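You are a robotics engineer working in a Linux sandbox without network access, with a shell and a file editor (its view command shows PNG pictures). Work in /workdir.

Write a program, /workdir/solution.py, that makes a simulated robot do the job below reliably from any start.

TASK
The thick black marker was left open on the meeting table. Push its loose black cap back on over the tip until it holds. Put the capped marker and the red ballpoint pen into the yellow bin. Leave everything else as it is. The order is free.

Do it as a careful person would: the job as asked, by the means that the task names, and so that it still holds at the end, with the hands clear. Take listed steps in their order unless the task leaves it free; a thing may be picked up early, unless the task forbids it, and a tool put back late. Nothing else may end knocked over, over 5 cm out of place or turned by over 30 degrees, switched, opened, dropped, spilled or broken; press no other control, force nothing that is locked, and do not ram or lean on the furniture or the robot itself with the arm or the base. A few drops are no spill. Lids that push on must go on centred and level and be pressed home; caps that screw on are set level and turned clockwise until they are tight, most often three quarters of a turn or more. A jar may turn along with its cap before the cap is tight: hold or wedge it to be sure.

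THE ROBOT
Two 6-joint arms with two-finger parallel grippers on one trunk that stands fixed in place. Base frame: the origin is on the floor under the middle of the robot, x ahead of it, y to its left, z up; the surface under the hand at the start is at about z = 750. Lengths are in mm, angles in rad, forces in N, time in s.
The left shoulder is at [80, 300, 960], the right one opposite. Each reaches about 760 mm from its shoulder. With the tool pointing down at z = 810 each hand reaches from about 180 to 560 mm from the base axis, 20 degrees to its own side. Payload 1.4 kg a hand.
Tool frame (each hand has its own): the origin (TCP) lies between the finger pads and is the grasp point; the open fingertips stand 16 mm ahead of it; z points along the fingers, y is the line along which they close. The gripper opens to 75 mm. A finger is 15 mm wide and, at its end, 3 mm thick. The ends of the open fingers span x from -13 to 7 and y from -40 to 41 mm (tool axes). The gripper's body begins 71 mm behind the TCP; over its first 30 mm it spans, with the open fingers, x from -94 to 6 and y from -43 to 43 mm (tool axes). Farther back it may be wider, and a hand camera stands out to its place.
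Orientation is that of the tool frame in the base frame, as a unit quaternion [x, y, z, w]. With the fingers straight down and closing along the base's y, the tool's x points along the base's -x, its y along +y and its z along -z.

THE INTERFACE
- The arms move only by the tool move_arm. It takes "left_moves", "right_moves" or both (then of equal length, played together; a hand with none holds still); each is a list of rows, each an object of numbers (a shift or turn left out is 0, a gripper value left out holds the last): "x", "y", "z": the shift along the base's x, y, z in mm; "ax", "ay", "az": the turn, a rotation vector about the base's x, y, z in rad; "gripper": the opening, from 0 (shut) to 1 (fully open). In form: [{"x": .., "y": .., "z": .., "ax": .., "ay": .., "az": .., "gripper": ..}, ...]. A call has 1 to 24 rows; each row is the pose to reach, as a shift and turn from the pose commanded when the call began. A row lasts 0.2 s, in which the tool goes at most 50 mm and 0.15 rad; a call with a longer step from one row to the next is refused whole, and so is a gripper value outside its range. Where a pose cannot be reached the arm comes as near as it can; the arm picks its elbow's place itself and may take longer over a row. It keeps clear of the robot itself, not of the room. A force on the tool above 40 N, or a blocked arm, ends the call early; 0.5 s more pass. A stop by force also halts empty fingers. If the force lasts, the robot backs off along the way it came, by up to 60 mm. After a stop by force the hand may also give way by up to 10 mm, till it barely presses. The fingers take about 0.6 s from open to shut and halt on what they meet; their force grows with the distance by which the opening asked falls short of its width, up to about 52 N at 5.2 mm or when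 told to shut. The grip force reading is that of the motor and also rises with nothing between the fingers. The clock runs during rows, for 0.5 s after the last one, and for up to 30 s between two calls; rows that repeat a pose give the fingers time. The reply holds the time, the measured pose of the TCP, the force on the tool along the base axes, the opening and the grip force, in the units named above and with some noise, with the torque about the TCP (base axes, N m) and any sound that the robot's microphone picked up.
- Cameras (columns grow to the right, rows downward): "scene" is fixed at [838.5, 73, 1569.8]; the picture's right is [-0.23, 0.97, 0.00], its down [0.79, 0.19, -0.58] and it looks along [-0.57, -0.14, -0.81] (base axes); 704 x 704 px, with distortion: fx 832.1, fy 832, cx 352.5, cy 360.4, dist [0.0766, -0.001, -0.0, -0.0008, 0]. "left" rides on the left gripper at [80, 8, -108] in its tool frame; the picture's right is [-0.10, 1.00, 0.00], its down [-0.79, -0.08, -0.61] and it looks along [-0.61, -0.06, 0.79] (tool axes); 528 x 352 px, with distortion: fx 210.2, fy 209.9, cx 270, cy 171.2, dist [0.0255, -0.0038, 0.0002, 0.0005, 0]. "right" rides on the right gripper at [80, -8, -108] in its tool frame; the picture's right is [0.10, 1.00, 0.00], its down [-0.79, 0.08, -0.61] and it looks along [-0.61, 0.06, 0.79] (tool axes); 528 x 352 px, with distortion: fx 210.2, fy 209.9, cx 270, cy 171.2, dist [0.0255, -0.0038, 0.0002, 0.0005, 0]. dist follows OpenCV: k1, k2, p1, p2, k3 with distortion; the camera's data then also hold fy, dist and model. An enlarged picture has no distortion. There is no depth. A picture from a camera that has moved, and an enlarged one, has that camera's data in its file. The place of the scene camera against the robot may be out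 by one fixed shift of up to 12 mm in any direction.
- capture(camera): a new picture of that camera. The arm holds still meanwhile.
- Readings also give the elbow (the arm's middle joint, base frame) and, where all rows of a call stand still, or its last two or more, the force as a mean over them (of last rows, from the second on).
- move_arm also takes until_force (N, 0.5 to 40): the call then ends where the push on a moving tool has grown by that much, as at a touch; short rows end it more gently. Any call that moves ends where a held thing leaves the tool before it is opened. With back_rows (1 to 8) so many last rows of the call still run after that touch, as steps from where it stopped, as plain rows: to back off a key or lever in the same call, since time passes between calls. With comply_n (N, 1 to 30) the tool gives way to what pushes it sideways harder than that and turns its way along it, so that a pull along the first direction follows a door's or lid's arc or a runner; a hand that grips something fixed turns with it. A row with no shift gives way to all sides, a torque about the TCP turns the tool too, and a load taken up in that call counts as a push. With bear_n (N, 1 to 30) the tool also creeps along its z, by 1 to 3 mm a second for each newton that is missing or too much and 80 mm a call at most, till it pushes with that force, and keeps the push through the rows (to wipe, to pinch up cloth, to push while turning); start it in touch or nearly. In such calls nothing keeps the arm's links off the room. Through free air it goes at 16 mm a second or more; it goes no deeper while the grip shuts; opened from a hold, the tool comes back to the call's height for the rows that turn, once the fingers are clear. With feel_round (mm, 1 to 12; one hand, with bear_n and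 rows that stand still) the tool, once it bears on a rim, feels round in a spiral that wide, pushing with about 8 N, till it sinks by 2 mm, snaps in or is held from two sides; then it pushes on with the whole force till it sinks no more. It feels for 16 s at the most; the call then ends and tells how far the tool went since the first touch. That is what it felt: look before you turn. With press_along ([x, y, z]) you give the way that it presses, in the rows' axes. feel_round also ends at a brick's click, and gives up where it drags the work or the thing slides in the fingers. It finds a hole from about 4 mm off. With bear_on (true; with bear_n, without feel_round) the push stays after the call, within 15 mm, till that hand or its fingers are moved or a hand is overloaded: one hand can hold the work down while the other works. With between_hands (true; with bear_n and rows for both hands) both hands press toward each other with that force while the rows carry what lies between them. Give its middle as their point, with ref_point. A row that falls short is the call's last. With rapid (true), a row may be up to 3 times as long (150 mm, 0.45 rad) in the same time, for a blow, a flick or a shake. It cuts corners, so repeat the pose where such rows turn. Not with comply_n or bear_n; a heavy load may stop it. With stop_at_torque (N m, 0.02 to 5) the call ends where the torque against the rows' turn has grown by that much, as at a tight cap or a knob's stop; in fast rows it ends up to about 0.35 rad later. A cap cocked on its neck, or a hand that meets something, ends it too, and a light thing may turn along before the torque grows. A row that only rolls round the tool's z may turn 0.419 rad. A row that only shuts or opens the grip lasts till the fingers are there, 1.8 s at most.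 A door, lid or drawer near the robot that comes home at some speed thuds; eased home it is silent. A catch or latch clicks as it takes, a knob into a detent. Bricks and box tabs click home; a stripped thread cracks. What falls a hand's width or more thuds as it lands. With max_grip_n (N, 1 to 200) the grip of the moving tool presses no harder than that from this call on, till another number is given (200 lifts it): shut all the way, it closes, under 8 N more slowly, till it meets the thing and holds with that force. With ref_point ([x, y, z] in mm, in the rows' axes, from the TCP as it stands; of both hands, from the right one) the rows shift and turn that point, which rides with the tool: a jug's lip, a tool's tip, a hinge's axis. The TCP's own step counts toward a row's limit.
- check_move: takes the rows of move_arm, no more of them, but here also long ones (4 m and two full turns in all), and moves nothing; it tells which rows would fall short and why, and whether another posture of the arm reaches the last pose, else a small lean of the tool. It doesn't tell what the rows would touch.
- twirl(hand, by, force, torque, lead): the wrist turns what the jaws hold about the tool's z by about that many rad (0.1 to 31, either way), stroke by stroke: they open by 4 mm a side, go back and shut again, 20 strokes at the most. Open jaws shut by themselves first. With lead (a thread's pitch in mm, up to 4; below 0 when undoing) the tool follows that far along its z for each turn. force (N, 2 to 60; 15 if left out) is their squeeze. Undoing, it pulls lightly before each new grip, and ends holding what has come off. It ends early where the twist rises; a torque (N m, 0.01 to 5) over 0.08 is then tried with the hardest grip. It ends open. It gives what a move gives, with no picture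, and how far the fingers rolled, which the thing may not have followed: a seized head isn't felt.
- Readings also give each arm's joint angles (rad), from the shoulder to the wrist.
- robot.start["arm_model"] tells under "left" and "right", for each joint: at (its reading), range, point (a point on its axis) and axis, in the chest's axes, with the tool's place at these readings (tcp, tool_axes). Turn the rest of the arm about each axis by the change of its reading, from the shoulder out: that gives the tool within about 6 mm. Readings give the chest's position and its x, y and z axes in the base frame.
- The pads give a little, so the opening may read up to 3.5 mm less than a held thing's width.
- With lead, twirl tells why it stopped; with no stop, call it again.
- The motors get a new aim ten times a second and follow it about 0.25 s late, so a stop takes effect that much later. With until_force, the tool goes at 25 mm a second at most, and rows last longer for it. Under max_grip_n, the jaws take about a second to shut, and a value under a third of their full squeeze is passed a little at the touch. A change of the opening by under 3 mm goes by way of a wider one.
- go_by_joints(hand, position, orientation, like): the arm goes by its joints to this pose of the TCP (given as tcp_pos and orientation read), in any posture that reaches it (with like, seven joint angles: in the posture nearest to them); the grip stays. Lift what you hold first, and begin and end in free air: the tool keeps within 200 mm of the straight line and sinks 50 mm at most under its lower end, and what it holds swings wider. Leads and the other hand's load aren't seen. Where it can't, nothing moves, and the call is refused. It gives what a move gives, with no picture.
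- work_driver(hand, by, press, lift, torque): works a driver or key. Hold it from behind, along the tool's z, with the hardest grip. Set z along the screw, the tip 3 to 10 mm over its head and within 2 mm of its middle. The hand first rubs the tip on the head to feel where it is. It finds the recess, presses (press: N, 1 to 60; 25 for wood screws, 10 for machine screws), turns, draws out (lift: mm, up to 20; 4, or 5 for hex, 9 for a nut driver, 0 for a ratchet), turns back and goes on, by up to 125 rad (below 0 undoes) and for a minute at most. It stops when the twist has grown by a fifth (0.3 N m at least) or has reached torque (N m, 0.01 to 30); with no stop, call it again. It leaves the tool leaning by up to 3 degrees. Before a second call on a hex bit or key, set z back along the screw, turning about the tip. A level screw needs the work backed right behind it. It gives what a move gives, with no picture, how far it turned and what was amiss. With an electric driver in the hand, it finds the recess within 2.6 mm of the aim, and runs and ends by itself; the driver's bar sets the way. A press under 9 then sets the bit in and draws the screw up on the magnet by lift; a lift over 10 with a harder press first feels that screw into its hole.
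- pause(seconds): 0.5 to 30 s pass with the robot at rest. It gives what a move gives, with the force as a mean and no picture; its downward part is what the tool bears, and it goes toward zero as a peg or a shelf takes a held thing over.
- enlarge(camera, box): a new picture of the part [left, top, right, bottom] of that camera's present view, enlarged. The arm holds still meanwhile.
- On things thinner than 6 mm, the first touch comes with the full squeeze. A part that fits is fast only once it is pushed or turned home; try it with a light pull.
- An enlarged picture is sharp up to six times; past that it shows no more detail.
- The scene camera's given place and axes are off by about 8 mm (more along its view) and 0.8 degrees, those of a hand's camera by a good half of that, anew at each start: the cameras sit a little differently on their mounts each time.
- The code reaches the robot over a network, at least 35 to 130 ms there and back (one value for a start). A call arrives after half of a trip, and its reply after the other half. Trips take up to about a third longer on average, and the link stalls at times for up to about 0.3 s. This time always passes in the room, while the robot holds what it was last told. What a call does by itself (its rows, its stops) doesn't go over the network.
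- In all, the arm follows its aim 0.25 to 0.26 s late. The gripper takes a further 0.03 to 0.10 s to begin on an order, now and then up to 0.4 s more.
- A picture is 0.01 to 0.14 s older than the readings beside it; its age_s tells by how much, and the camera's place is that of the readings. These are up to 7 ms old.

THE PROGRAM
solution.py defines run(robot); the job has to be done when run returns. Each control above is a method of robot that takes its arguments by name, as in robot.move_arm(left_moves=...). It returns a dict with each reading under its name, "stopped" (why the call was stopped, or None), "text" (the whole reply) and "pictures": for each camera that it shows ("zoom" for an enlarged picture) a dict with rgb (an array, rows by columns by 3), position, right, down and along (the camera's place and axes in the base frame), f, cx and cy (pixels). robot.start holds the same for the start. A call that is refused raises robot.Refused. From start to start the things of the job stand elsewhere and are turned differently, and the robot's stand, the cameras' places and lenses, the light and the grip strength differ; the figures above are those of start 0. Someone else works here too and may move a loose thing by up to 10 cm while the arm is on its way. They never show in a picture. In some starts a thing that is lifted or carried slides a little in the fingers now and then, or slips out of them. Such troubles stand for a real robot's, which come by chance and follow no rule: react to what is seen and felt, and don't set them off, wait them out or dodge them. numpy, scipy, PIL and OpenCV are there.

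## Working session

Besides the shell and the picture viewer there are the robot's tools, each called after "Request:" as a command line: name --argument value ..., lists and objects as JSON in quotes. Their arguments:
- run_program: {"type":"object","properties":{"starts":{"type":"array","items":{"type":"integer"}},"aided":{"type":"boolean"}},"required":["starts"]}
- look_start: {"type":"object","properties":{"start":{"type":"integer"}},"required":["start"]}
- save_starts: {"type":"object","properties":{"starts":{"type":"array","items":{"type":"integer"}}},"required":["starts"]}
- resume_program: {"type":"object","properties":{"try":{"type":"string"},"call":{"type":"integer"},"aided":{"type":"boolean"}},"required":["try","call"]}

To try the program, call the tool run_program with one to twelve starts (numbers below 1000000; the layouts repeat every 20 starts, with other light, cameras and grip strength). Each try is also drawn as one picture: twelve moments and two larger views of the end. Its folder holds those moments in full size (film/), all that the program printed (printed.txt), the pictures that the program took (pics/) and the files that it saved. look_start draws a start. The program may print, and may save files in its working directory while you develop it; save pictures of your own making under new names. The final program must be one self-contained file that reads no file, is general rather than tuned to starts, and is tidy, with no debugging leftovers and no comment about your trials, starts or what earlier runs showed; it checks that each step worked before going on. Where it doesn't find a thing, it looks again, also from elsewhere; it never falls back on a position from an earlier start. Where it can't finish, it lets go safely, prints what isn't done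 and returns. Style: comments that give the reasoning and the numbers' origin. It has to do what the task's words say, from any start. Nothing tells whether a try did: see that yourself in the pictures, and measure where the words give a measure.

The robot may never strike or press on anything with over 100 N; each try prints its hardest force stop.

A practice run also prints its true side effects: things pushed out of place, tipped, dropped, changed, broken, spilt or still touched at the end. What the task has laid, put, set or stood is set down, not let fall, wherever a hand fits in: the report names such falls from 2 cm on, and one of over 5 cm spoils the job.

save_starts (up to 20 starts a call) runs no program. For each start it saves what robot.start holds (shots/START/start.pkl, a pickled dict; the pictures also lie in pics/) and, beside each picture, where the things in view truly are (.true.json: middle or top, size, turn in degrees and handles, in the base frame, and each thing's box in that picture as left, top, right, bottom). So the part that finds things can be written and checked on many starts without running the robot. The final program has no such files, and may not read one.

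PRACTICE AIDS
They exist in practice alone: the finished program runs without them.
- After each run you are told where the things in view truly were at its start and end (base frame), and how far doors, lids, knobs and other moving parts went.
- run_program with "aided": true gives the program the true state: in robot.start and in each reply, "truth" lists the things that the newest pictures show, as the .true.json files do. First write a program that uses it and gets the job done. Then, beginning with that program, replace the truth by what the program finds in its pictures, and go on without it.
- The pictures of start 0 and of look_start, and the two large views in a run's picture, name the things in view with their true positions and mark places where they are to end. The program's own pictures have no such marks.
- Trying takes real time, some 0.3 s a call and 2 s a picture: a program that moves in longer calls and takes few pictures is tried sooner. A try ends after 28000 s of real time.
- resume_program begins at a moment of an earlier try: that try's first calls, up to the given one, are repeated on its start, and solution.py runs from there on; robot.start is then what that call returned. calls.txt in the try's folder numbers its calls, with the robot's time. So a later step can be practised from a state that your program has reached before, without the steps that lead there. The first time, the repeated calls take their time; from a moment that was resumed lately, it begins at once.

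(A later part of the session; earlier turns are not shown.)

View /workdir/runs/028_start17/film.png

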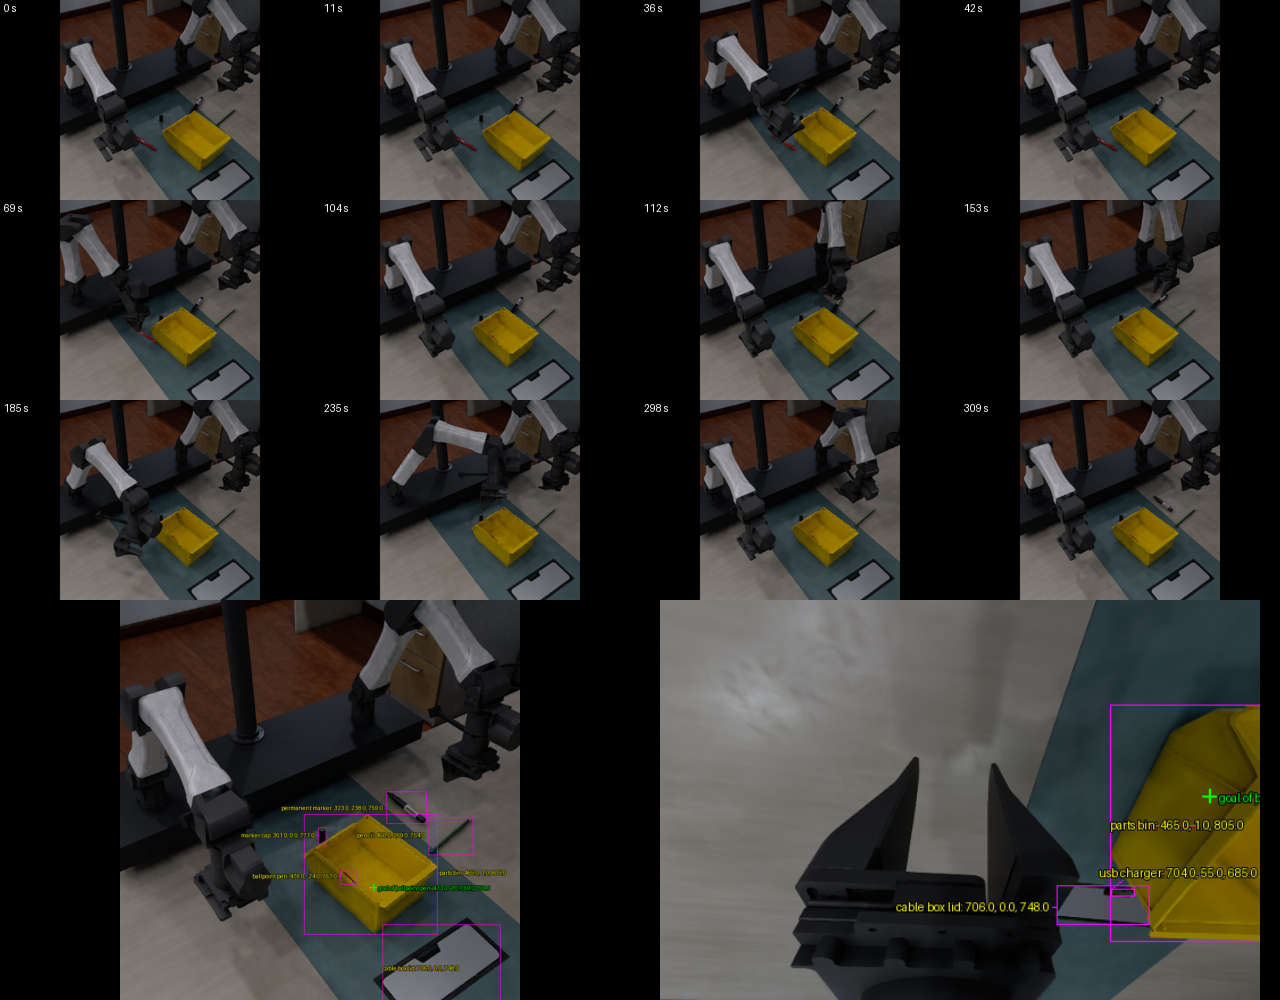

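```bash
cd /workdir && wc -l src/*.py && cat src/80_job.py
```

```text
  138 src/10_geometry.py
   85 src/20_shapes.py
  266 src/30_vision.py
  173 src/35_search.py
  117 src/40_arms.py
  280 src/50_rig.py
  228 src/60_plans.py
  162 src/70_join.py
  393 src/80_job.py
 1842 total


# ---------------------------------------------------------------- the job

SURE = 0.8  # score of a thing's outline from close by; what only looks like it stays under this
PATIENCE = 15  # setbacks after which a step is given up
# Places to look at when the scene camera does not show a thing; each look covers about 250 mm.
SEARCH = [np.array([x, y, TABLE]) for x, y in ((350, 0), (350, 200), (350, -200), (260, 100), (260, -100),
                                               (520, 220), (520, -260), (320, 400), (320, -400), (560, 0),
                                               (500, 430), (500, -430))]


def ends_of(shape, pose):
    return pose(np.outer(shape.ends, X))


def end_for_end(shape, pose):
    return pose * Pose(sum(shape.ends) * X, turn(np.pi * Z))


class Job(Rig):
    def __init__(self, robot):
        super().__init__(robot)
        self.pen, self.marker, self.cap = Item("pen", PEN), Item("marker", MARKER), Item("cap", CAP)
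        self.bin_is_known = False
        self.bin_in_scene = None
        self.clutter = None
        self.put_in = []  # what has been seen lying in the bin
        self.outlooks, self.meetings = [], []  # where cameras have looked from and hands have met
        self.misses = 0  # tries to put the cap on since it was taken up

    def holder_of(self, item):
        return next((hand for hand in self.hands if hand.item is item), None)

    def go(self, hand, goal, gap=None):
        self.park(self.other(hand))
        self.travel(hand, goal, gap)

    def overlook(self, place, distance=110.0, slant=0.0):
        """Bring a hand's camera over a place. Gives that hand, or None if neither can get there."""
        choice = outlook(self, place, distance, slant, self.outlooks[-4:])
        if choice is None:
            return None
        hand, pose = choice
        self.outlooks.append((pose * hand.mount).p)
        self.go(hand, pose, None if hand.item else OPEN)
        return hand

    # ---- the bin

    def find_bin(self):
        """The scene camera places the bin to about 40 mm only; a hand's camera then looks from close by."""
        for hand in self.hands:
            self.park(hand)
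        scene = self.look_at_table()
        guesses = spot_bin(scene, 0.25)
        for place in SEARCH:
            guesses = guesses or spot_bin(self.look_at_table(self.overlook(place + 150 * X, 260)), 0.5)
        if not guesses:
            raise Setback("the bin is not to be seen")
        self.bin = guesses[0]
        hand = self.overlook(self.bin.p + 60 * Z, 190)
        # With one end hidden by an arm, the bin could be either way round.
        if not (hand and self.measure_bin(hand, guesses + [end_for_end(BIN, self.bin)], 45)):
            raise Setback("the bin is not where it seemed to be")
        found = fit_bin(scene, self.bin, 45)
        self.bin_in_scene = found and found.seeming
        if found:
            self.park(hand)
            self.check_bin()
            # Both cameras have seen it in one place, so the scene camera can be made to agree with the hands.
            self.scene = self.scene.shifted(self.bin.p - found.seeming.p)
            scene.position = scene.pivot = self.scene.p
            self.bin_in_scene = Pose(self.bin.p, found.seeming.R)
        if self.clutter is None:
            self.clutter = spot_clutter(scene)
        self.bin_is_known = True

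    def measure_bin(self, hand, guesses, slack):
        """Where the bin lies as this hand has it. The bin stands level, so a lean that shows is the hand's."""
        view = self.look_at_table(hand)
        found = best_fit(fit_bin(view, guess, slack, tilt)
                         for guess in guesses for tilt in {(0, 0), tuple(turn_vector(hand.tilt)[:2])})
        if found:
            self.bin, hand.tilt = found.pose, turn((*found.tilt, 0))
        return found is not None

    def check_bin(self):
        """Someone may have moved the bin since it was measured."""
        if self.bin_in_scene is None:
            return
        found = fit_on_table(self.look_at_table(), BIN, self.bin_in_scene, 12, 0.04, 4.0)
        if found and found.seen > 0.25 and (found.score < 0.5 or found.seeming.off(self.bin_in_scene)[0] > 12):
            self.bin_is_known, self.bin_in_scene = False, None
            raise Setback("the bin has been moved")

    # ---- finding things

    def table_view(self, hand, item, place, at=None, margin=0.0):
        """A picture in which to look for the item near place: without the bin and the other things."""
        view = self.look_at_table(hand, at, margin)
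        if place is not None and in_bin(place, self.bin):
            view.ground += BIN_FLOOR
            camera = self.bin.inverse()(view.position)
            view.hide([self.bin(wall) for outward, wall in BIN_WALLS if camera @ outward > (wall @ outward).min()], 2)
        elif at is None or sight_room(self.bin, at, view.position).min() < ENOUGH:  # else it is only a backdrop
            view.hide([self.bin(part) for part in BIN.parts], 3)
        if item is self.cap and self.marker.pose and not self.holder_of(self.marker):
            view.hide([self.marker.pose(part) for part in MARKER.parts + MARKER.blank], 6)
        return view

    def likely_places(self, item):
        """Where a thing was last, where the scene camera sees its like, and then all over."""
        last = [item.pose.p * [1, 1, 0] + TABLE * Z] if item.pose else []
        yield from last
        for hand in self.hands:
            self.park(hand)
        self.check_bin()
        yield from [found.pose.p for found in spot(self.table_view(None, item, None), item.shape)[:3]
                    if found.score > 0.65]
        yield from sorted(SEARCH + [self.bin.p], key=lambda place: sum(np.linalg.norm(place - p) for p in last))

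    def find(self, item):
        for hand in self.hands:  # a hand that has just let go of it is well placed
            if item.pose and not hand.item and np.linalg.norm(hand.pose.p - item.pose.p) < 190 \
                    and hand.pose.off(hand.home)[0] > 20 and self.confirm(hand, item, item.pose):
                return
        # From straight above, the standing cap shows only its shiny top; from 45 degrees it looks like a lying one.
        slant = rad(27) if item is self.cap else 0.0
        visited = []
        for place in self.likely_places(item):
            for _ in range(2):  # a second look follows up what the first shows farther off
                if place is None or sum(np.linalg.norm(place - before) < 40 for before in visited) > 1:
                    break
                visited.append(place)
                hand, lead = self.overlook(place, slant=slant), None
                for found in spot(self.table_view(hand, item, place), item.shape)[:3] if hand else ():
                    if np.linalg.norm(found.pose.p - place) < 75:
                        if found.score > 0.6 and self.confirm(hand, item, found.pose):
                            return
                    elif lead is None and found.score > SURE - 0.05:
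                        lead = found.pose.p
                place = lead
        item.pose = None
        raise Setback(f"the {item.name} is not to be found")

    def confirm(self, hand, item, guess):
        """An enlarged picture tells whether it is the thing, which way round it lies, and if the cap is still on."""
        view = self.table_view(hand, item, guess.p, ends_of(item.shape, guess), 30)
        near = spot(view, item.shape, (guess.p, 40))[:3]
        if not is_standing(guess):  # it may have rolled on to where a wall hides too much of it to be spotted
            near.append(fit_on_table(view, item.shape, guess, 24, 0.25, 3.0))
        guesses = [(found.pose, found.tilt) for found in near if found] + [(guess, (0, 0))]
        guesses += [(end_for_end(item.shape, pose), tilt) for pose, tilt in guesses if not is_standing(pose)]
        fits = [fit_on_table(view, item.shape, pose, *((18, 0) if is_standing(pose) else (3, 0.04)), 1.5, 1, tilt)
                for pose, tilt in guesses]
        fits = [found for found in fits if found and found.seen > 0.55 and right_colour(view, item.shape, found)]

        def merit(found):
            # In doubt the cap stands, for fingers that take it so pass over a lying one and do no harm.
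            # If it lies, it points the way that it did before.
            if is_standing(found.pose):
                return found.score + 0.05
            as_before = item is self.cap and item.pose and item.pose.off(found.pose)[0] < 40
            return found.score - 0.07 * bool(as_before and found.pose.axis @ item.pose.axis < 0)

        best = max(fits, key=merit, default=None)
        if best and item.shape is CAPPED:
            bare = fit_on_table(view, MARKER, best.pose, 6, 0.04, 1.5, tilt=best.tilt)
            if bare.seen > 0.9 and bare.score > max(best.score + 0.1, 0.92):  # the cone must truly show
                item.shape, item.pose = MARKER, bare.pose
                raise Setback("the cap has come off")
        # In the bin, walls and neighbours spoil the outline, and nothing lies there that could be mistaken.
        if best is None or best.score < SURE - 0.2 * in_bin(best.pose.p, self.bin) - 0.08 * (item is self.cap):
            return False
        item.pose = best.pose
        return True

    def track(self, hand, item, slack, last=None):
        """Look again at a thing that the hand is coming down on."""
        view = self.table_view(hand, item, item.pose.p, ends_of(item.shape, item.pose), slack + 14)
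        swing = 0 if is_standing(item.pose) else slack / 150
        found = fit_on_table(view, item.shape, item.pose, slack, swing, 1.0 + slack / 12,
                             tilt=last.tilt if last else (0, 0))
        # Seen end-on, shiny plastic scores as little as 0.55; bare table scores the more, the wider the search.
        if found is None or found.score < 0.4 + slack / 135 or found.seen < 0.25:
            raise Setback(f"the {item.name} is no longer where it was")
        item.pose = found.pose
        return found

    # ---- taking up and setting down

    def pick(self, item, option):
        hand, standing, inside = option.hand, is_standing(item.pose), in_bin(item.pose.p, self.bin)

        def goal(share=0.0):
            tool = item.pose * option.grasp.inverse()
            return tool.shifted(share * way_out(tool, inside))

        self.go(hand, goal(1.0), 2 * item.shape.radius + SPREAD)
        self.check_bin()
        seen = self.track(hand, item, 35)  # the two hands' readings of one place differ by up to 30 mm
        if option_room(self, item, option, item.pose, inside)[0] < ENOUGH - 4:
            raise Setback(f"the hand has no room at the {item.name}")
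        # A last look from just over the thing: 24 mm is the height of the marker, or of the cap's held half.
        self.settle(hand, goal((34 if standing else 24) / way_out(hand.pose, inside)[2]), within=3.0)
        seen = self.track(hand, item, 10, seen)
        if standing:
            self.settle(hand, goal(), within=2.0, step=8.0)
            seen = self.track(hand, item, 6, seen)
            self.settle(hand, goal(), within=2.0, step=8.0)
        else:
            self.touch_down(hand, goal())
        grasp = hand.pose.inverse() * seen.seeming
        self.shut(hand)
        # The pads give, so the opening reads up to 3.5 mm less than the width; a clip adds 4 mm.
        if not -3.5 < hand.gap - 2 * item.shape.radius < 5:
            raise Setback(f"the fingers did not close on the {item.name}")
        # Closing centres the thing between the pads.
        pad = PAD - across(PAD - grasp.p, grasp.axis)
        hand.item = item
        hand.grasp = grasp.turned(turn_onto(grasp.axis, unit(grasp.axis * [1, 0, 1])), pad).shifted(-pad[1] * Y)
        self.clutter = self.clutter[cdist(self.clutter, item.pose(thing_balls(item.shape)[:, :3])).min(1) > 35]
        self.send(hand, [hand.pose.shifted(way_out(hand.pose, inside))], 12.0)
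        self.check_grasp(hand)

    def let_go(self, hand, out):
        """Open a little and leave by the shift out; straight up at first, or the fingertips drag the light bin."""
        item, hand.item = hand.item, None
        pose = hand.held
        heading = heading_of(pose.R[:, 1] if is_standing(pose) else pose.axis)
        ground = TABLE + BIN_FLOOR * in_bin(pose.p, self.bin)
        item.pose = resting(item.shape, *pose.p[:2], heading, is_standing(pose), ground)
        self.grip(hand, hand.gap + LET_GO)
        start = hand.pose
        for _ in range(5):  # the push and the joints' friction swallow the first 10 to 30 mm of an order to rise
            if hand.pose.p[2] < start.p[2] + 4:
                self.send(hand, [hand.pose.shifted(8 * Z)], 4.0)
        self.send(hand, [start.shifted(4 * Z + 0.25 * out), start.shifted(out)], 22.0)

    def lay_down(self, hand, options=()):
        """Set what a hand holds on the table, so that one of the options can take it up again."""
        lying = [each.pose(thing_balls(each.shape)[:, :3]) for each in (self.pen, self.marker, self.cap)
                 if each.pose and not self.holder_of(each)]
        pose = place_on_table(self, hand, np.vstack([self.clutter] + lying), options)
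        goal = pose * hand.grasp.inverse()
        self.go(hand, goal.shifted(way_out(goal, False)))
        self.check_bin()
        self.check_grasp(hand)
        self.touch_down(hand, pose * hand.grasp.inverse())
        self.let_go(hand, way_out(goal, False))

    def fetch(self, item, wanted):
        """Take up a thing just found in one of the wanted grasps; if none suits how it lies, lay it otherwise."""
        option = best_option(self, item, wanted)
        free = [hand for hand in self.hands if not hand.item]
        taken = option or best_option(self, item, any_options(item, free)) or best_option(
            self, item, any_options(item, self.hands))
        if taken is None:
            raise Setback(f"no hand can get at the {item.name}")
        if taken.hand.item:
            self.lay_down(taken.hand)
        item.failed.append(taken)  # till it has worked
        self.pick(item, taken)
        item.failed.pop()
        if option is None:
            self.lay_down(taken.hand, wanted)

    # ---- the steps of the job; each is called till its aim is reached

    def put_away(self, item):
        if not self.holder_of(item):
            self.find(item)
            if in_bin(item.pose.p, self.bin):
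                self.put_in.append(item)
            else:
                self.fetch(item, binning_options(self, item, self.put_in))
            return
        hand = self.holder_of(item)
        pose, room = place_in_bin(self, hand, item, hand.grasp, self.put_in)
        if room < max(ENOUGH + 2 - 3 * item.regrasps, 2):
            options = binning_options(self, item, self.put_in)
            if max((each.limit for each in options), default=0) > room + 3 or room < 2:
                item.regrasps += 1
                return self.lay_down(hand, options)
        goal, inside = pose * hand.grasp.inverse(), self.bin.inverse() * pose
        self.go(hand, goal.turned(hand.tilt, goal.p).shifted(way_out(goal, True)))
        self.check_bin()
        self.check_grasp(hand)
        if not self.measure_bin(hand, [self.bin], 30):
            self.bin_is_known = False
            raise Setback("the bin is no longer where it was")
        goal = self.bin * inside * hand.grasp.inverse()
        if work_room(self, hand, goal, hand.gap + LET_GO, hand.load, True)[0] < min(room - 2, ENOUGH):
            return  # bin, hand or grasp are not as planned for
        out, goal = way_out(goal, True), goal.turned(hand.tilt, goal.p)
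        self.settle(hand, goal.shifted(out), within=4.0)
        self.send(hand, [goal.shifted(0.5 * out)], 20.0)
        self.touch_down(hand, goal)
        self.let_go(hand, out)

    def put_cap_on(self):
        holder, capper = self.holder_of(self.marker), self.holder_of(self.cap)
        if not holder:
            self.find(self.marker)
            hand = self.other(capper) if capper else self.hands[int(self.marker.pose.p[1] < 0)]
            return self.fetch(self.marker, joining_options(self.marker, hand))
        if not capper:
            self.misses = 0
            self.find(self.cap)
            return self.fetch(self.cap, joining_options(self.cap, self.other(holder)))
        for hand in (holder, capper):
            if hand.grasp.axis[0] < -0.7:  # nib or mouth points away from the hand's camera
                return self.lay_down(hand, joining_options(hand.item, hand))
        if self.misses >= 3:  # perhaps the cap sits badly in the fingers
            return self.lay_down(capper, joining_options(self.cap, capper))
        self.misses += 1  # till it has worked
        frame, hold, bring = meeting_pose(self, holder, capper, self.meetings)
        self.meetings.append(frame)
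        self.go(holder, hold)
        self.settle(holder, hold, within=4.0)
        joining = Joining(self, holder, capper)
        self.travel(capper, stand_off(bring))
        self.check_grasp(holder)
        try:
            joining.line_up()
            if not (joining.push_home() and joining.holds()):
                raise Setback("the cap has not snapped on")
        except Setback:
            joining.withdraw(40 - joining.errors()[0])
            if joining.blocked and not is_standing(self.cap.pose):  # a lying cap's two ends look much alike
                capper.grasp = end_for_end(CAP, capper.grasp)
            raise
        capper.item = self.cap.pose = None
        self.marker.shape = CAPPED
        self.grip(capper, 45.0)
        joining.withdraw(50)
        self.park(capper)
        self.check_grasp(holder)

    def recover(self):
        """Bring hands that were at work back into free air."""
        for hand in self.hands:
            if not hand.item and hand.gap < 25:
                self.grip(hand, 30.0)
            inside = self.bin is not None and in_bin(hand.pose.p, self.bin)
            height = TABLE + (150 if inside or not self.bin_is_known else 70) - hand.pose.p[2]
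            if height > 20:
                out = way_out(hand.pose, inside)
                self.send(hand, [hand.pose.shifted(out * height / out[2])], 20.0)

    def open_steps(self):
        steps = {}
        if self.pen not in self.put_in:
            steps["the pen is not in the bin"] = lambda: self.put_away(self.pen)
        if self.marker.shape is MARKER:
            steps["the cap is not on the marker"] = self.put_cap_on
        elif self.marker not in self.put_in:
            steps["the marker is not in the bin"] = lambda: self.put_away(self.marker)
        return steps

    def attempt(self, action):
        try:
            action()
        # A fit on a poor picture can fail in its numbers; the hands must not be left holding things then.
        except (Setback, self.robot.Refused, ValueError, IndexError, cv2.error) as setback:
            print(f"Setback: {setback}.")
            return False
        return True

    def take_stock(self):
        """What has to come before a step: hands in free air, and the bin's place known."""
        return self.attempt(self.recover) and (self.bin_is_known or self.attempt(self.find_bin))

    def work(self):
        tries, fine = collections.Counter(), False
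        while steps := [(name, step) for name, step in self.open_steps().items() if tries[name] < PATIENCE]:
            name, step = steps[0]
            fine = (fine or self.take_stock()) and self.attempt(step)
            tries[name] += 0.4 if fine else 1  # so that a step which goes round in circles ends too
        for hand in self.hands * 3:  # what cannot be finished is laid down
            if hand.item:
                self.take_stock()
                self.attempt(lambda: hand.item and self.lay_down(hand))
        self.attempt(self.recover)
        for hand in self.hands:
            self.attempt(lambda: self.park(hand))
        for name in self.open_steps():
            print(f"Not done: {name}.")


def run(robot):
    Job(robot).work()
```

```bash
cd /workdir && cat src/50_rig.py src/60_plans.py
```

```text
# ---------------------------------------------------------------- moving and looking

OPEN = 75.0  # the gripper's full opening
STRIDE, SWING = 30.0, 0.1  # the longest shift and turn in a row
CARRY = 45.0  # nothing loose on the table, but the bin, is higher than the standing cap
AMPLE = 25.0  # clearance (mm) that covers the errors of a hand's reading and of what it has seen
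ENOUGH = 8.0  # the least clearance that a hand is sent into, once its own camera has seen the place


class Setback(Exception):
    """A step has not worked; the job takes stock and tries again."""


Route = collections.namedtuple("Route", "cost way room rise draw bulge")


class Item:
    def __init__(self, name, shape):
        self.name, self.shape = name, shape
        self.pose = None  # where it was last seen or let go
        self.regrasps = 0  # how often it has been laid down to get a better hold
        self.failed = []  # the ways in which taking it up has not worked


class Hand:
    def __init__(self, name, start):
        self.name = name
        self.arm = Arm(start["arm_model"][name], np.array(start["chest position"]))
        self.item = None  # what it holds
        self.grasp = None  # the pose of that in tool axes
        self.trail = np.zeros(6)  # how far each joint's order is ahead of it
        self.tilt = np.eye(3)  # the turn from the hand's true bearing to its reading, as last seen
        self.read(start)
        self.home = self.pose
        mount = Rotation.from_matrix(np.array(CAMERA_AXES[name]).T).as_matrix()
        self.mount = Pose(CAMERA_AT[name], mount)
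        fingers = fit_camera_shift(View(start["pictures"][name], self.mount, np.zeros(3), 0.0), self.gap)
        if fingers and fingers.score > 0.7:
            self.mount = self.mount.shifted(-fingers.values)

    def read(self, reply):
        orientation = Rotation.from_quat(reply[self.name + "_orientation"]).as_matrix()
        self.pose = Pose(reply[self.name + "_tcp_pos"], orientation)
        self.gap = reply[self.name + "_finger_gap"]

    @property
    def held(self):
        return self.pose * self.grasp

    @property
    def load(self):
        return (self.item.shape, self.grasp) if self.item else None

    def lead(self, poses):
        """The orders that make the arm follow these poses: a joint that turns back is led by its backlash."""
        joints = self.arm.solve(stack([self.pose] + poses))[0]
        before, orders = self.trail, []
        for pose, was, now in zip(poses, joints, joints[1:]):
            self.trail = np.clip(self.trail + now - was, -BACKLASH / 2, BACKLASH / 2)
            orders.append(pose * self.arm.forward(now).inverse() * self.arm.forward(now + self.trail - before))
        return orders

    def spare(self, tools):
        """How far (rad) the joints stay from their limits, with the hand truly at these poses."""
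        return self.arm.solve(tools.turned(self.tilt, tools.p))[1]

    def balls(self, tools, gap, load):
        """Centres and radii of the balls that cover load, hand and arm, and the joints' spare way."""
        balls = hand_balls(self.name, gap)
        if load:
            carried = thing_balls(load[0])
            balls = np.vstack([np.column_stack([load[1](carried[:, :3]), carried[:, 3]]), balls])
        _, spare, arm = self.arm.solve(tools)
        return np.concatenate([tools(balls[:, :3]), arm], -2), np.r_[balls[:, 3], ARM_RADII], spare


def line(a, b, step):
    """Poses from a to b. A row may go 50 mm and 0.15 rad, of which the backlash may take a third."""
    distance, angle = a.off(b)
    count = int(max(1, np.ceil(distance / min(step, STRIDE)), np.ceil(angle / SWING)))
    return [a.toward(b, k / count) for k in range(1, count + 1)]


def row(start, pose):
    values = np.r_[pose.p - start.p, turn_vector(pose.R @ start.R.T)]
    return dict(zip(("x", "y", "z", "ax", "ay", "az"), values.tolist()))


class Rig:
    """The robot, with what is known of the room round it."""

    def __init__(self, robot):
        self.robot = robot
        self.hands = [Hand(name, robot.start) for name in ("left", "right")]
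        self.lenses = robot.start["pictures"]
        scene = self.lenses["scene"]
        self.scene = Pose(scene["position"], np.column_stack([scene[k] for k in ("right", "down", "along")]))
        self.bin = None
        self.heard = ""
        self.random = np.random.default_rng(0)  # so that a second try at something is not the same as the first

    def other(self, hand):
        return self.hands[hand is self.hands[0]]

    def note(self, reply):
        self.heard += "".join(text for text in reply["text"].splitlines() if text.startswith("heard"))
        for hand in self.hands:
            hand.read(reply)

    def move(self, hand, rows, **options):
        """Play rows, and check that they ran to their end and that all that was held still is."""
        reply = self.robot.move_arm(**{hand.name + "_moves": rows}, **options)
        self.note(reply)
        if reply["stopped"] and any(each.item for each in self.hands):
            self.note(self.robot.pause(seconds=0.5))  # fingers that have lost their load need time to shut
        for each in self.hands:
            if each.item and each.gap < each.item.shape.radius:
                item, each.item.pose, each.item = each.item, each.held, None
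                raise Setback(f"the {item.name} slipped out of the {each.name} hand")
        if reply["stopped"]:
            raise Setback(f"the {hand.name} arm was stopped: {reply['stopped']}")

    def send(self, hand, way, step=STRIDE, gap=None):
        """Follow a list of poses. Rows count from the reading, so what the soft arm lags is made up next time."""
        while way:
            poses = [hand.pose]
            for pose in way:
                poses += line(poses[-1], pose, step)
            now, way = poses[1:24], poses[24:]
            rows = [row(hand.pose, pose) for pose in hand.lead(now if way else now + now[-1:])]  # a row to come to rest
            if gap is not None:
                rows[0]["gripper"] = gap / OPEN
            self.move(hand, rows)
            distance, angle = hand.pose.off(now[-1])
            if distance > 35 or angle > 0.25:  # several times what the soft joints account for
                raise Setback(f"the {hand.name} arm does not get where it is sent")

    def settle(self, hand, goal, within=1.5, step=15.0, tries=3):
        """Go straight to a pose; the joints' friction leaves errors that take a correction or two."""
        for _ in range(tries):
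            distance, angle = hand.pose.off(goal)
            if distance < within and angle < within / 80:
                break
            self.send(hand, [goal], step)

    def grip(self, hand, gap):
        self.move(hand, [{"gripper": min(gap / OPEN, 1.0)}] * 2)

    def shut(self, hand):
        """Softly first, so that a round thing settles between the pads rather than shooting out; then firmly."""
        for force in (5, 200):
            self.move(hand, [{"gripper": 0.0}] * 2, max_grip_n=force)

    def room(self, hand, tools, gap, load=None, low=False, other=None):
        """The least clearance (mm) at poses of the tool; 0.1 rad before a joint's limit counts as 10 mm.

        With low, the hand is at work: it may enter the bin, and fingertips and load may meet the table.
        other is the other hand's (centres, radii), if that is not to be taken as parked.
        """
        centres, radii, spare = hand.balls(tools, gap, load)
        height = centres[..., 2] - TABLE + (15 if low else AMPLE - CARRY)
        if low:
            height[..., :8 + 7 * bool(load)] = np.inf
        gaps = np.minimum(height, box_distance(centres, COLUMN))
        gaps[..., :-8] = np.minimum(gaps, box_distance(centres, PLATE))[..., :-8]  # the arm stands on the plate
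        if self.bin:
            gaps = np.minimum(gaps, bin_distance(centres, self.bin, low))
        idle = self.other(hand)
        others, other_radii = idle.balls(idle.home, OPEN, None)[:2] if other is None else other
        if len(others):
            near = box_distance(centres, others) < radii + other_radii.max() + 2 * AMPLE
            gaps[near] = np.minimum(gaps[near], (cdist(centres[near], others) - other_radii).min(1, initial=np.inf))
        return np.minimum((gaps - radii).min(-1), 100 * spare)

    def travel(self, hand, goal, gap=None):
        """Go through free air: up if need be, over by the joints (so that the wrist turns the right way), down."""
        idle = self.other(hand)
        other = idle.balls(idle.pose, idle.gap, idle.load)[:2]

        def route(rise, draw, bulge=0.0):
            # An arm near full stretch can only rise if it also draws in toward its shoulder.
            top = max(hand.pose.p[2], goal.p[2]) + rise
            a, b = (end.shifted(max(top - end.p[2], 0) * (Z + draw * unit(across(hand.arm.points[0] - end.p, Z))))
                    for end in (hand.pose, goal))
            first, last = hand.arm.solve(stack([a, b]))[0]
            share = np.linspace(0, 1, 60)[:, None]
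            over = hand.arm.forward(first + share * (last - first) + 4 * share * (1 - share) * bulge)
            way = stack([hand.pose.toward(a, k / 8) for k in range(8)] + [over[k] for k in range(60)]
                        + [b.toward(goal, k / 8) for k in range(1, 9)])
            room = self.room(hand, way, max(hand.gap, gap or 0), hand.load, other=other)
            length = np.linalg.norm(np.diff(way.p, axis=0), axis=1).sum()
            return Route((np.maximum(AMPLE + 5 - room, 0) ** 2).sum() + 0.8 * length, way, room, rise, draw, bulge)

        plain = [route(-100, 0)] + [route(rise, draw) for rise in (0, 30, 60, 100, 150) for draw in (0, 0.8)]
        best = min(plain, key=lambda each: each.cost)
        for k in range(150):  # detours: each one strays at random from the best so far
            if best.room.min() >= min(AMPLE - 10, best.room[0] - 2, best.room[-1] - 2):
                break
            stray = self.random.normal(0, (1.0, 0.3)[k % 2], 8)
            detour = route(best.rise + 40 * stray[0], best.draw + 0.5 * stray[1], best.bulge + 0.25 * stray[2:])
            best = min(best, detour, key=lambda each: each.cost)
        if best.room.min() < min(0, best.room[0]) - 2:
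            raise Setback(f"the {hand.name} hand has no free way")
        way = best.way
        stops = [hand.pose]  # as few as keep to the route
        for k in range(1, len(way.p) - 1):
            distance, angle = stops[-1].off(way[k + 1])
            if distance > STRIDE or angle > SWING:
                stops.append(way[k])
        self.send(hand, stops[1:] + [goal], gap=gap)

    def park(self, hand):
        if hand.pose.off(hand.home)[0] > 20:
            self.travel(hand, hand.home)

    def touch_down(self, hand, goal):
        """Lower the hand till fingertips or load meet the ground, which is expected at goal."""
        above, pushed = goal.shifted(10 * Z), 0.0
        for _ in range(3):
            before = hand.pose.p[2]
            self.settle(hand, above, within=2.5, step=20.0, tries=1)
            short = hand.pose.p[2] - above.p[2]
            pushed += short
            if short > 10 and before - hand.pose.p[2] < 4:  # no headway, 20 mm over the ground
                self.send(hand, [hand.pose.shifted((pushed + 10) * Z)], 15.0)
                raise Setback(f"the {hand.name} hand meets something on its way down")
        # A stop on force would be fooled by the joints' friction; a bearing push allows for it.
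        self.move(hand, [{"z": 0}] * 8, bear_n=3, press_along=[0, 0, -1])

    def look(self, hand=None, at=None, margin=0.0):
        """A picture of a hand's camera, or else the scene's, enlarged round the points at if these are given.

        What the robot itself covers is left out.
        """
        name = hand.name if hand else "scene"
        # The scene camera is given as off by 0.8 degrees, a hand by 2 to 6.
        camera = (hand.pose * hand.mount, hand.pose.p, 0.04) if hand else (self.scene, self.scene.p, 0.01)
        zoom = None if at is None else View(self.lenses[name], *camera).frame(at, margin)
        if zoom is None:
            view = View(self.robot.capture(camera=name)["pictures"][name], *camera)
        else:
            view = View(self.robot.enlarge(camera=name, box=zoom)["pictures"]["zoom"], *camera)
        if hand:
            view.hide([hand.pose(part) for part in hand_parts(hand.gap)], 1.0)
        return view

    def look_at_table(self, hand=None, at=None, margin=0.0):
        """As look, but with all of the robot and its loads left out."""
        view = self.look(hand, at, margin)
        view.hide([PLATE, COLUMN], 12)
        for each in self.hands:
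            if each is not hand:
                view.hide([each.pose(part) for part in hand_parts(each.gap)], 12)
                centres, radii, _ = each.balls(each.pose, each.gap, each.load)
                view.hide_balls(centres, radii + 12)
            elif each.item:
                view.hide([each.held(part) for part in each.item.shape.parts + each.item.shape.blank], 4)
        return view

    def refit_grasp(self, hand, view):
        """See how a thing lies in the fingers; they let it slide and swing only in their own plane."""
        pad = hand.pose(PAD)
        pivot = pad - across(pad - hand.held.p, hand.held.axis)
        # The wider search must do clearly better: the cap's clip, which its outline lacks, can pass for a swing.
        best, margin = None, 0.15 if hand.item.shape is CAP else 0.05
        for along, aside, swing in ((3, 1.5, 0.03), (24, 8, 0.4)):
            found = fit_in_air(view, hand.item.shape, hand.held, hand.pose.R[:, 1], pivot,
                               (along, 1, aside, swing, 0.02), 1.5)
            if found and found.seen > 0.1 and found.score > (best.score + margin if best else 0.5):
                best = found
            if best and best.score + margin > 0.95:
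                break
        if best:
            hand.grasp = hand.pose.inverse() * best.pose
        return best is not None

    def check_grasp(self, hand):
        return self.refit_grasp(hand, self.look(hand, hand.held(np.outer(hand.item.shape.ends, X)), 30))


# ---------------------------------------------------------------- choosing grasps and places

SPREAD = 26.0  # how much wider than a thing the fingers come down on it
LET_GO = 14.0  # and how much wider they open to leave it
NOBODY = np.zeros((0, 3)), np.zeros(0)


class Option:
    """A way to hold a thing. limit is the clearance that it leaves later on, cost how unwelcome it is (mm)."""

    def __init__(self, hand, grasp, cost, limit=np.inf):
        self.hand, self.grasp, self.cost, self.limit = hand, grasp, cost, limit


def lying_grasp(shape, at, backward, lean):
    """A lying thing in tool axes, when the fingertips stand on the ground astride its place at."""
    R = hand_over(np.pi * backward, lean)
    return Pose(((at - R[0] @ PAD), 0, -(TIP_CORNERS @ R[2]).min() - shape.radius), R).inverse()


def standing_grasp(lean, roll):
    """The standing cap in tool axes: the pads cover its upper half, and 18 mm at its mouth stay in view."""
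    return pose_along((PAD[0], 0, 13.5), (np.sin(lean), 0, np.cos(lean)), Y) * Pose(R=turn(roll * X))


def standing_options(hands, leans):
    """A lean of about 20 degrees gives the hand's own camera a side view of what comes up to the cap's mouth."""
    return [Option(hand, standing_grasp(rad(lean), roll), abs(lean - 20) / 5 + 0.3 * max(lean - 30, 0))
            for hand in hands for lean in leans for roll in np.arange(24) * np.pi / 12]


def any_options(item, hands):
    if is_standing(item.pose):
        return standing_options(hands, (-30, -15, 0, 15, 30, 45))
    return [Option(hand, lying_grasp(item.shape, share * item.shape.ends[1], backward, rad(lean)),
                   abs(lean) / 10 + 8 * abs(share))
            for hand in hands for share in (0, -0.3, 0.3, -0.6, 0.6) for backward in (0, 1)
            for lean in (0, 15, 28, -15, -28)]


def joining_options(item, hand):
    """Grasps that leave nib or mouth free, on the side of the hand's camera and within its view."""
    if is_standing(item.pose):
        return standing_options([hand], (0, 10, 20, 30, 45))
    at = -5 if item.shape is CAP else SHOULDER - 19
    return [Option(hand, lying_grasp(item.shape, at, 0, rad(lean)), abs(lean - 22) / 3) for lean in (10, 16, 22, 28)]


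def binning_options(rig, item, others):
    """Grasps with the clearance that each leaves in the bin. Held near its end, a thing adds to the arm's reach."""
    options = []
    stations = (15, 38) if item.shape is PEN else (15, 35, 52)  # beyond 45 mm the pen is a cone
    for hand, at, lean in itertools.product(rig.hands, stations, rad([-35, -25, -15, 0, 15])):
        grasps = [lying_grasp(item.shape, -at, 1, lean)]
        if item.shape is PEN or at < SHOULDER - 10:  # squeezed by its clip, the cap can roll out of the pads
            grasps.append(lying_grasp(item.shape, at, 0, lean))
        limit = place_in_bin(rig, hand, item, grasps[0], others, 6)[1]
        options += [Option(hand, grasp, (at / 28) ** 2 + abs(lean) * 3, limit) for grasp in grasps]
    least = np.clip(max(each.limit for each in options) - 2, 0, ENOUGH)
    return [each for each in options if each.limit >= least]


def way_out(tools, inside):
    """The shift that takes a hand at work into free air: up from the table, or along itself out of the bin."""
    z = tools.R[..., 2]
    return 135 * z / np.minimum(z[..., 2:], -0.5) if inside else 55 * Z + 0 * z


def work_room(rig, hand, tools, gap, load, inside):
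    """The clearance of a hand at work at these poses, and on its way there."""
    tools = Pose(tools.p.reshape(-1, 3), tools.R.reshape(-1, 3, 3))
    out = way_out(tools, inside)
    room = 100 * np.minimum(hand.spare(tools), hand.spare(tools.shifted(out)))
    for share in (0, 0.3, 0.6, 0.85) if inside else (0, 1):
        fair = room > -12  # what is hopeless needs no closer look
        if fair.any():
            there = rig.room(hand, tools[fair].shifted(share * out[fair]), gap, load, low=True)
            room[fair] = np.minimum(room[fair], there)
    return room


def option_room(rig, item, option, poses, inside=False):
    """The clearance that an option leaves the hand, and its camera's line of sight."""
    tools = poses * option.grasp.inverse()
    room = work_room(rig, option.hand, tools, 2 * item.shape.radius + SPREAD, None, inside)
    return room if inside else np.minimum(room, sight_room(rig.bin, poses.p, (tools * option.hand.mount).p))


def option_merit(item, option, room):
    both = np.minimum(room, option.limit)
    likeness = sum(max(1 - 2 * each.grasp.off(option.grasp)[1], 0) for each in item.failed if each.hand is option.hand)
    # Where there is little clearance, each mm of it counts double.
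    return (np.minimum(both, AMPLE) + np.minimum(both, 14) + 0.05 * np.minimum(room, 60) + 20 * (both >= ENOUGH)
            - option.cost - 10 * likeness)


def best_option(rig, item, options):
    """The option that suits the item where it lies, or None if none leaves enough clearance."""
    rooms = [option_room(rig, item, each, item.pose, in_bin(item.pose.p, rig.bin))[0] for each in options]
    fair = [(option_merit(item, each, room) - 0.004 * np.linalg.norm(item.pose.p - each.hand.home.p), each)
            for each, room in zip(options, rooms) if room >= ENOUGH]
    return max(fair, key=lambda each: each[0])[1] if fair else None


def place_in_bin(rig, hand, item, grasp, others, rounds=14):
    """The best pose for a held thing on the bin's floor and the clearance there, by a narrowing random search."""
    shape = item.shape
    # The first thing goes to one side, so that the second finds room beside it.
    taken = np.vstack([each.pose(thing_balls(each.shape)[:, :3]) for each in others] or [rig.bin([-9, 0, 8])])

    def rate(values):
        x, y, heading, tip, slope = values.T
        R = turn_about(Z, heading) @ turn_about(Y, slope) @ turn_about(X, tip)
        # One end meets the floor first, or, with the hand tipped sideways, one finger.
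        fall = np.maximum(70 * np.abs(np.sin(slope)), 11 * np.abs(tip))
        poses = rig.bin * Pose(np.column_stack([x, y, BIN_FLOOR + shape.radius + fall]), R)
        tools = poses * grasp.inverse()
        room = work_room(rig, hand, tools, 2 * shape.radius + LET_GO, (shape, grasp), True)
        apart = cdist(poses(thing_balls(shape)[:, :3]).reshape(-1, 3), taken).reshape(len(x), -1).min(1)
        effort = 0.01 * np.linalg.norm(tools.p - hand.pose.p, axis=1)
        effort += np.linalg.norm(turn_vector(tools.R @ hand.pose.R.T), axis=1)
        merit = np.minimum(room, 20) + 2 * np.minimum(room - ENOUGH, 0) + 0.15 * np.minimum(apart, 30) - effort
        # Coming down by under 20 mm still counts as being set down; more is only for a bin at the limit of reach.
        return poses, room, merit - 0.3 * fall - np.maximum(fall - 9, 0) - 10 * (fall > 15) - 100 * (fall > 30)

    random = np.random.default_rng(0)
    spread, bounds = np.array([50, 40, np.pi, 0.6, 0.2]), np.array([80, 62, np.inf, 0.9, 0.4])  # within the walls
    values = random.uniform(-1, 1, (400 * rounds, 5)) * spread
    for k in range(rounds):
        best = values[np.argsort(-rate(values)[2])[:25]]
        scatter = random.normal(size=(400, 5)) * np.minimum(spread, [50, 40, 1, 1, 1]) * 0.3 * 0.1 ** (k / rounds)
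        values = np.clip(np.vstack([best, np.repeat(best, 16, 0) + scatter]), -bounds, bounds)
    poses, room, merit = rate(values)
    return poses[merit.argmax()], room[merit.argmax()]


def place_on_table(rig, hand, clutter, options):
    """A free place on the table for what a hand holds, from which one of the options can take it."""
    item, standing = hand.item, is_standing(hand.item.pose)
    x, y, heading = lattice(np.arange(290, 470, 30), span(240, 40), np.arange(18) * np.pi / 9).T
    poses = resting(item.shape, x, y, heading, standing)
    body = poses(thing_balls(item.shape)[:, :3])
    free = np.minimum(bin_distance(body, rig.bin, False) - 15, box_distance(body * [1, 1, 0], PLATE * [1, 1, 0]) - 30)
    free = np.minimum(free, cdist(body.reshape(-1, 3), clutter).min(1, initial=99).reshape(free.shape)).min(1)
    poses, free = poses[free > 20], free[free > 20]
    if not len(free):
        raise Setback(f"there is no free place for the {item.name}")
    tools = poses * hand.grasp.inverse()
    room = work_room(rig, hand, tools, 2 * item.shape.radius + LET_GO, None, False)
    merit = np.minimum(room, AMPLE + 10) + 100 * (room >= ENOUGH) + 0.4 * np.minimum(free, 60)
    if options:  # the thing will not land quite as planned, so ask for some clearance more
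        merit += 2 * np.max([option_merit(item, each, option_room(rig, item, each, poses) - 12) for each in options], 0)
    merit -= 0.04 * np.linalg.norm(tools.p - hand.pose.p, axis=1) + rig.random.uniform(0, 3, len(merit))
    return poses[np.argmax(merit - 2 * np.linalg.norm(turn_vector(tools.R @ hand.pose.R.T), axis=1))]


def outlook(rig, place, distance, slant, shunned):
    """The hand and pose from which a place is seen over the fingertips, about slant rad from straight above.

    Glare and shadows change with the camera's place, so it keeps away from where it has just been.
    """
    heading, lean, more = lattice(np.arange(24) * np.pi / 12, rad([-12, 0, 15, 30, 42]), (0, 50, 100, 160)).T
    R = hand_over(heading, lean)
    tools = Pose(place - rotate(R, np.column_stack([0 * more + 20, 0 * more, distance + more])), R)
    best = []
    for hand in rig.hands:
        sight = (tools * hand.mount).p - place
        room = rig.room(hand, tools, OPEN, hand.load)
        merit = (np.minimum(room, AMPLE + 10) - 25 * np.abs(np.arccos(unit(sight)[:, 2]) - slant) - 0.05 * more
                 - 0.01 * np.linalg.norm(tools.p - hand.home.p, axis=1) - 25 * bool(hand.item)
                 - 2 * np.linalg.norm(turn_vector(R @ hand.pose.R.T), axis=1) + rig.random.uniform(0, 3, len(more)))
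        for before in shunned:
            merit -= 10 * (np.linalg.norm(place + sight - before, axis=1) < 90)
        if rig.bin:
            merit += 0.4 * np.minimum(sight_room(rig.bin, place, place + sight), 40)
        merit[room < ENOUGH + 7] = -np.inf
        best.append((merit.max(), hand, tools[merit.argmax()]))
    merit, hand, pose = max(best, key=lambda each: each[0])
    return (hand, pose) if merit > -np.inf else None


def stand_off(tool):
    """A hand drawn back along its fingers keeps in view what lay between them."""
    return tool.shifted(-70 * tool.R[:, 2])


def meeting_pose(rig, holder, capper, shunned):
    """Poses of the two tools in which nib and mouth face each other, 35 mm short of the seat.

    Each camera is exact only across the plane that holds it and its own hand's part, so the two planes
    must be about square to each other. Both cameras need the table behind the black parts.
    """
    x, y, z, heading, slope = lattice((290, 330, 370), span(120, 60), (850, 880, 915, 960),
                                      -SIDE[holder.name] * np.pi / 2 + span(1.2, 0.3), rad([-10, 5, 20, 35, 50])).T
    frames = Pose(np.column_stack([x, y, z]), turn_about(Z, heading) @ turn_about(Y, -slope))
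    rolls = Pose(R=turn_about(X, np.arange(18) * np.pi / 9))
    tools, merits, planes = [], [], []
    for hand, seat in ((holder, Pose(-NIB * X)), (capper, Pose(MOUTH * X, turn(np.pi * Z)))):
        around = rolls * seat * hand.grasp.inverse()
        poses = frames[:, None] * around
        sight = unit(frames.p[:, None] - (poses * hand.mount).p)
        behind = frames.p[:, None] + sight * ((z - TABLE)[:, None] / np.maximum(-sight[..., 2], 0.01))[..., None]
        merit = (-0.3 * np.maximum(270 - behind[..., 0], 0) - 40 * np.maximum(sight[..., 2] + 0.6, 0)
                 - 0.1 * np.maximum(np.linalg.norm(behind - (380, 0, TABLE), axis=-1) - 250, 0))
        spare = hand.arm.solve(poses)[1]
        fair = (spare > 0.15) & (merit > -40)
        room = rig.room(hand, poses[fair], hand.gap, hand.load, other=NOBODY)
        merit[fair] += np.minimum(room, AMPLE + 5) + 10 * np.minimum(spare[fair], 0.6) - 100 * (room < ENOUGH + 7)
        if hand is capper:  # it has to make up for both hands' errors, which takes it up to 50 mm off the plan
            merit[fair] += 0.6 * np.minimum(room, 65)
        tools.append(poses)
        merits.append(np.where(fair, merit, -np.inf))
        planes.append(unit((around * hand.mount).p[:, 1:]))
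    askew = np.abs(planes[0] @ planes[1].T)
    merit = merits[0][:, :, None] + merits[1][:, None] - np.where(askew < 0.45, 15 * askew, np.inf)
    merit -= 0.06 * (z - TABLE)[:, None, None]  # what slips should not fall far
    for frame in shunned:
        merit -= 15 * (np.linalg.norm(frames.p + 100 * frames.axis - frame(100 * X), axis=1) < 70)[:, None, None]
    for best in np.argsort(-merit, axis=None)[:300]:
        n, i, j = np.unravel_index(best, merit.shape)
        other = holder.balls(tools[0][n, i], holder.gap, None)[:2]
        bring = tools[1][n, j]
        way = stack([bring.shifted(-35 * frames.axis[n]), bring, stand_off(bring)])
        if merit[n, i, j] > -100 and rig.room(capper, way, 45.0, other=other).min() > ENOUGH:
            return frames[n], tools[0][n, i], bring
    raise Setback("the hands cannot meet")
```

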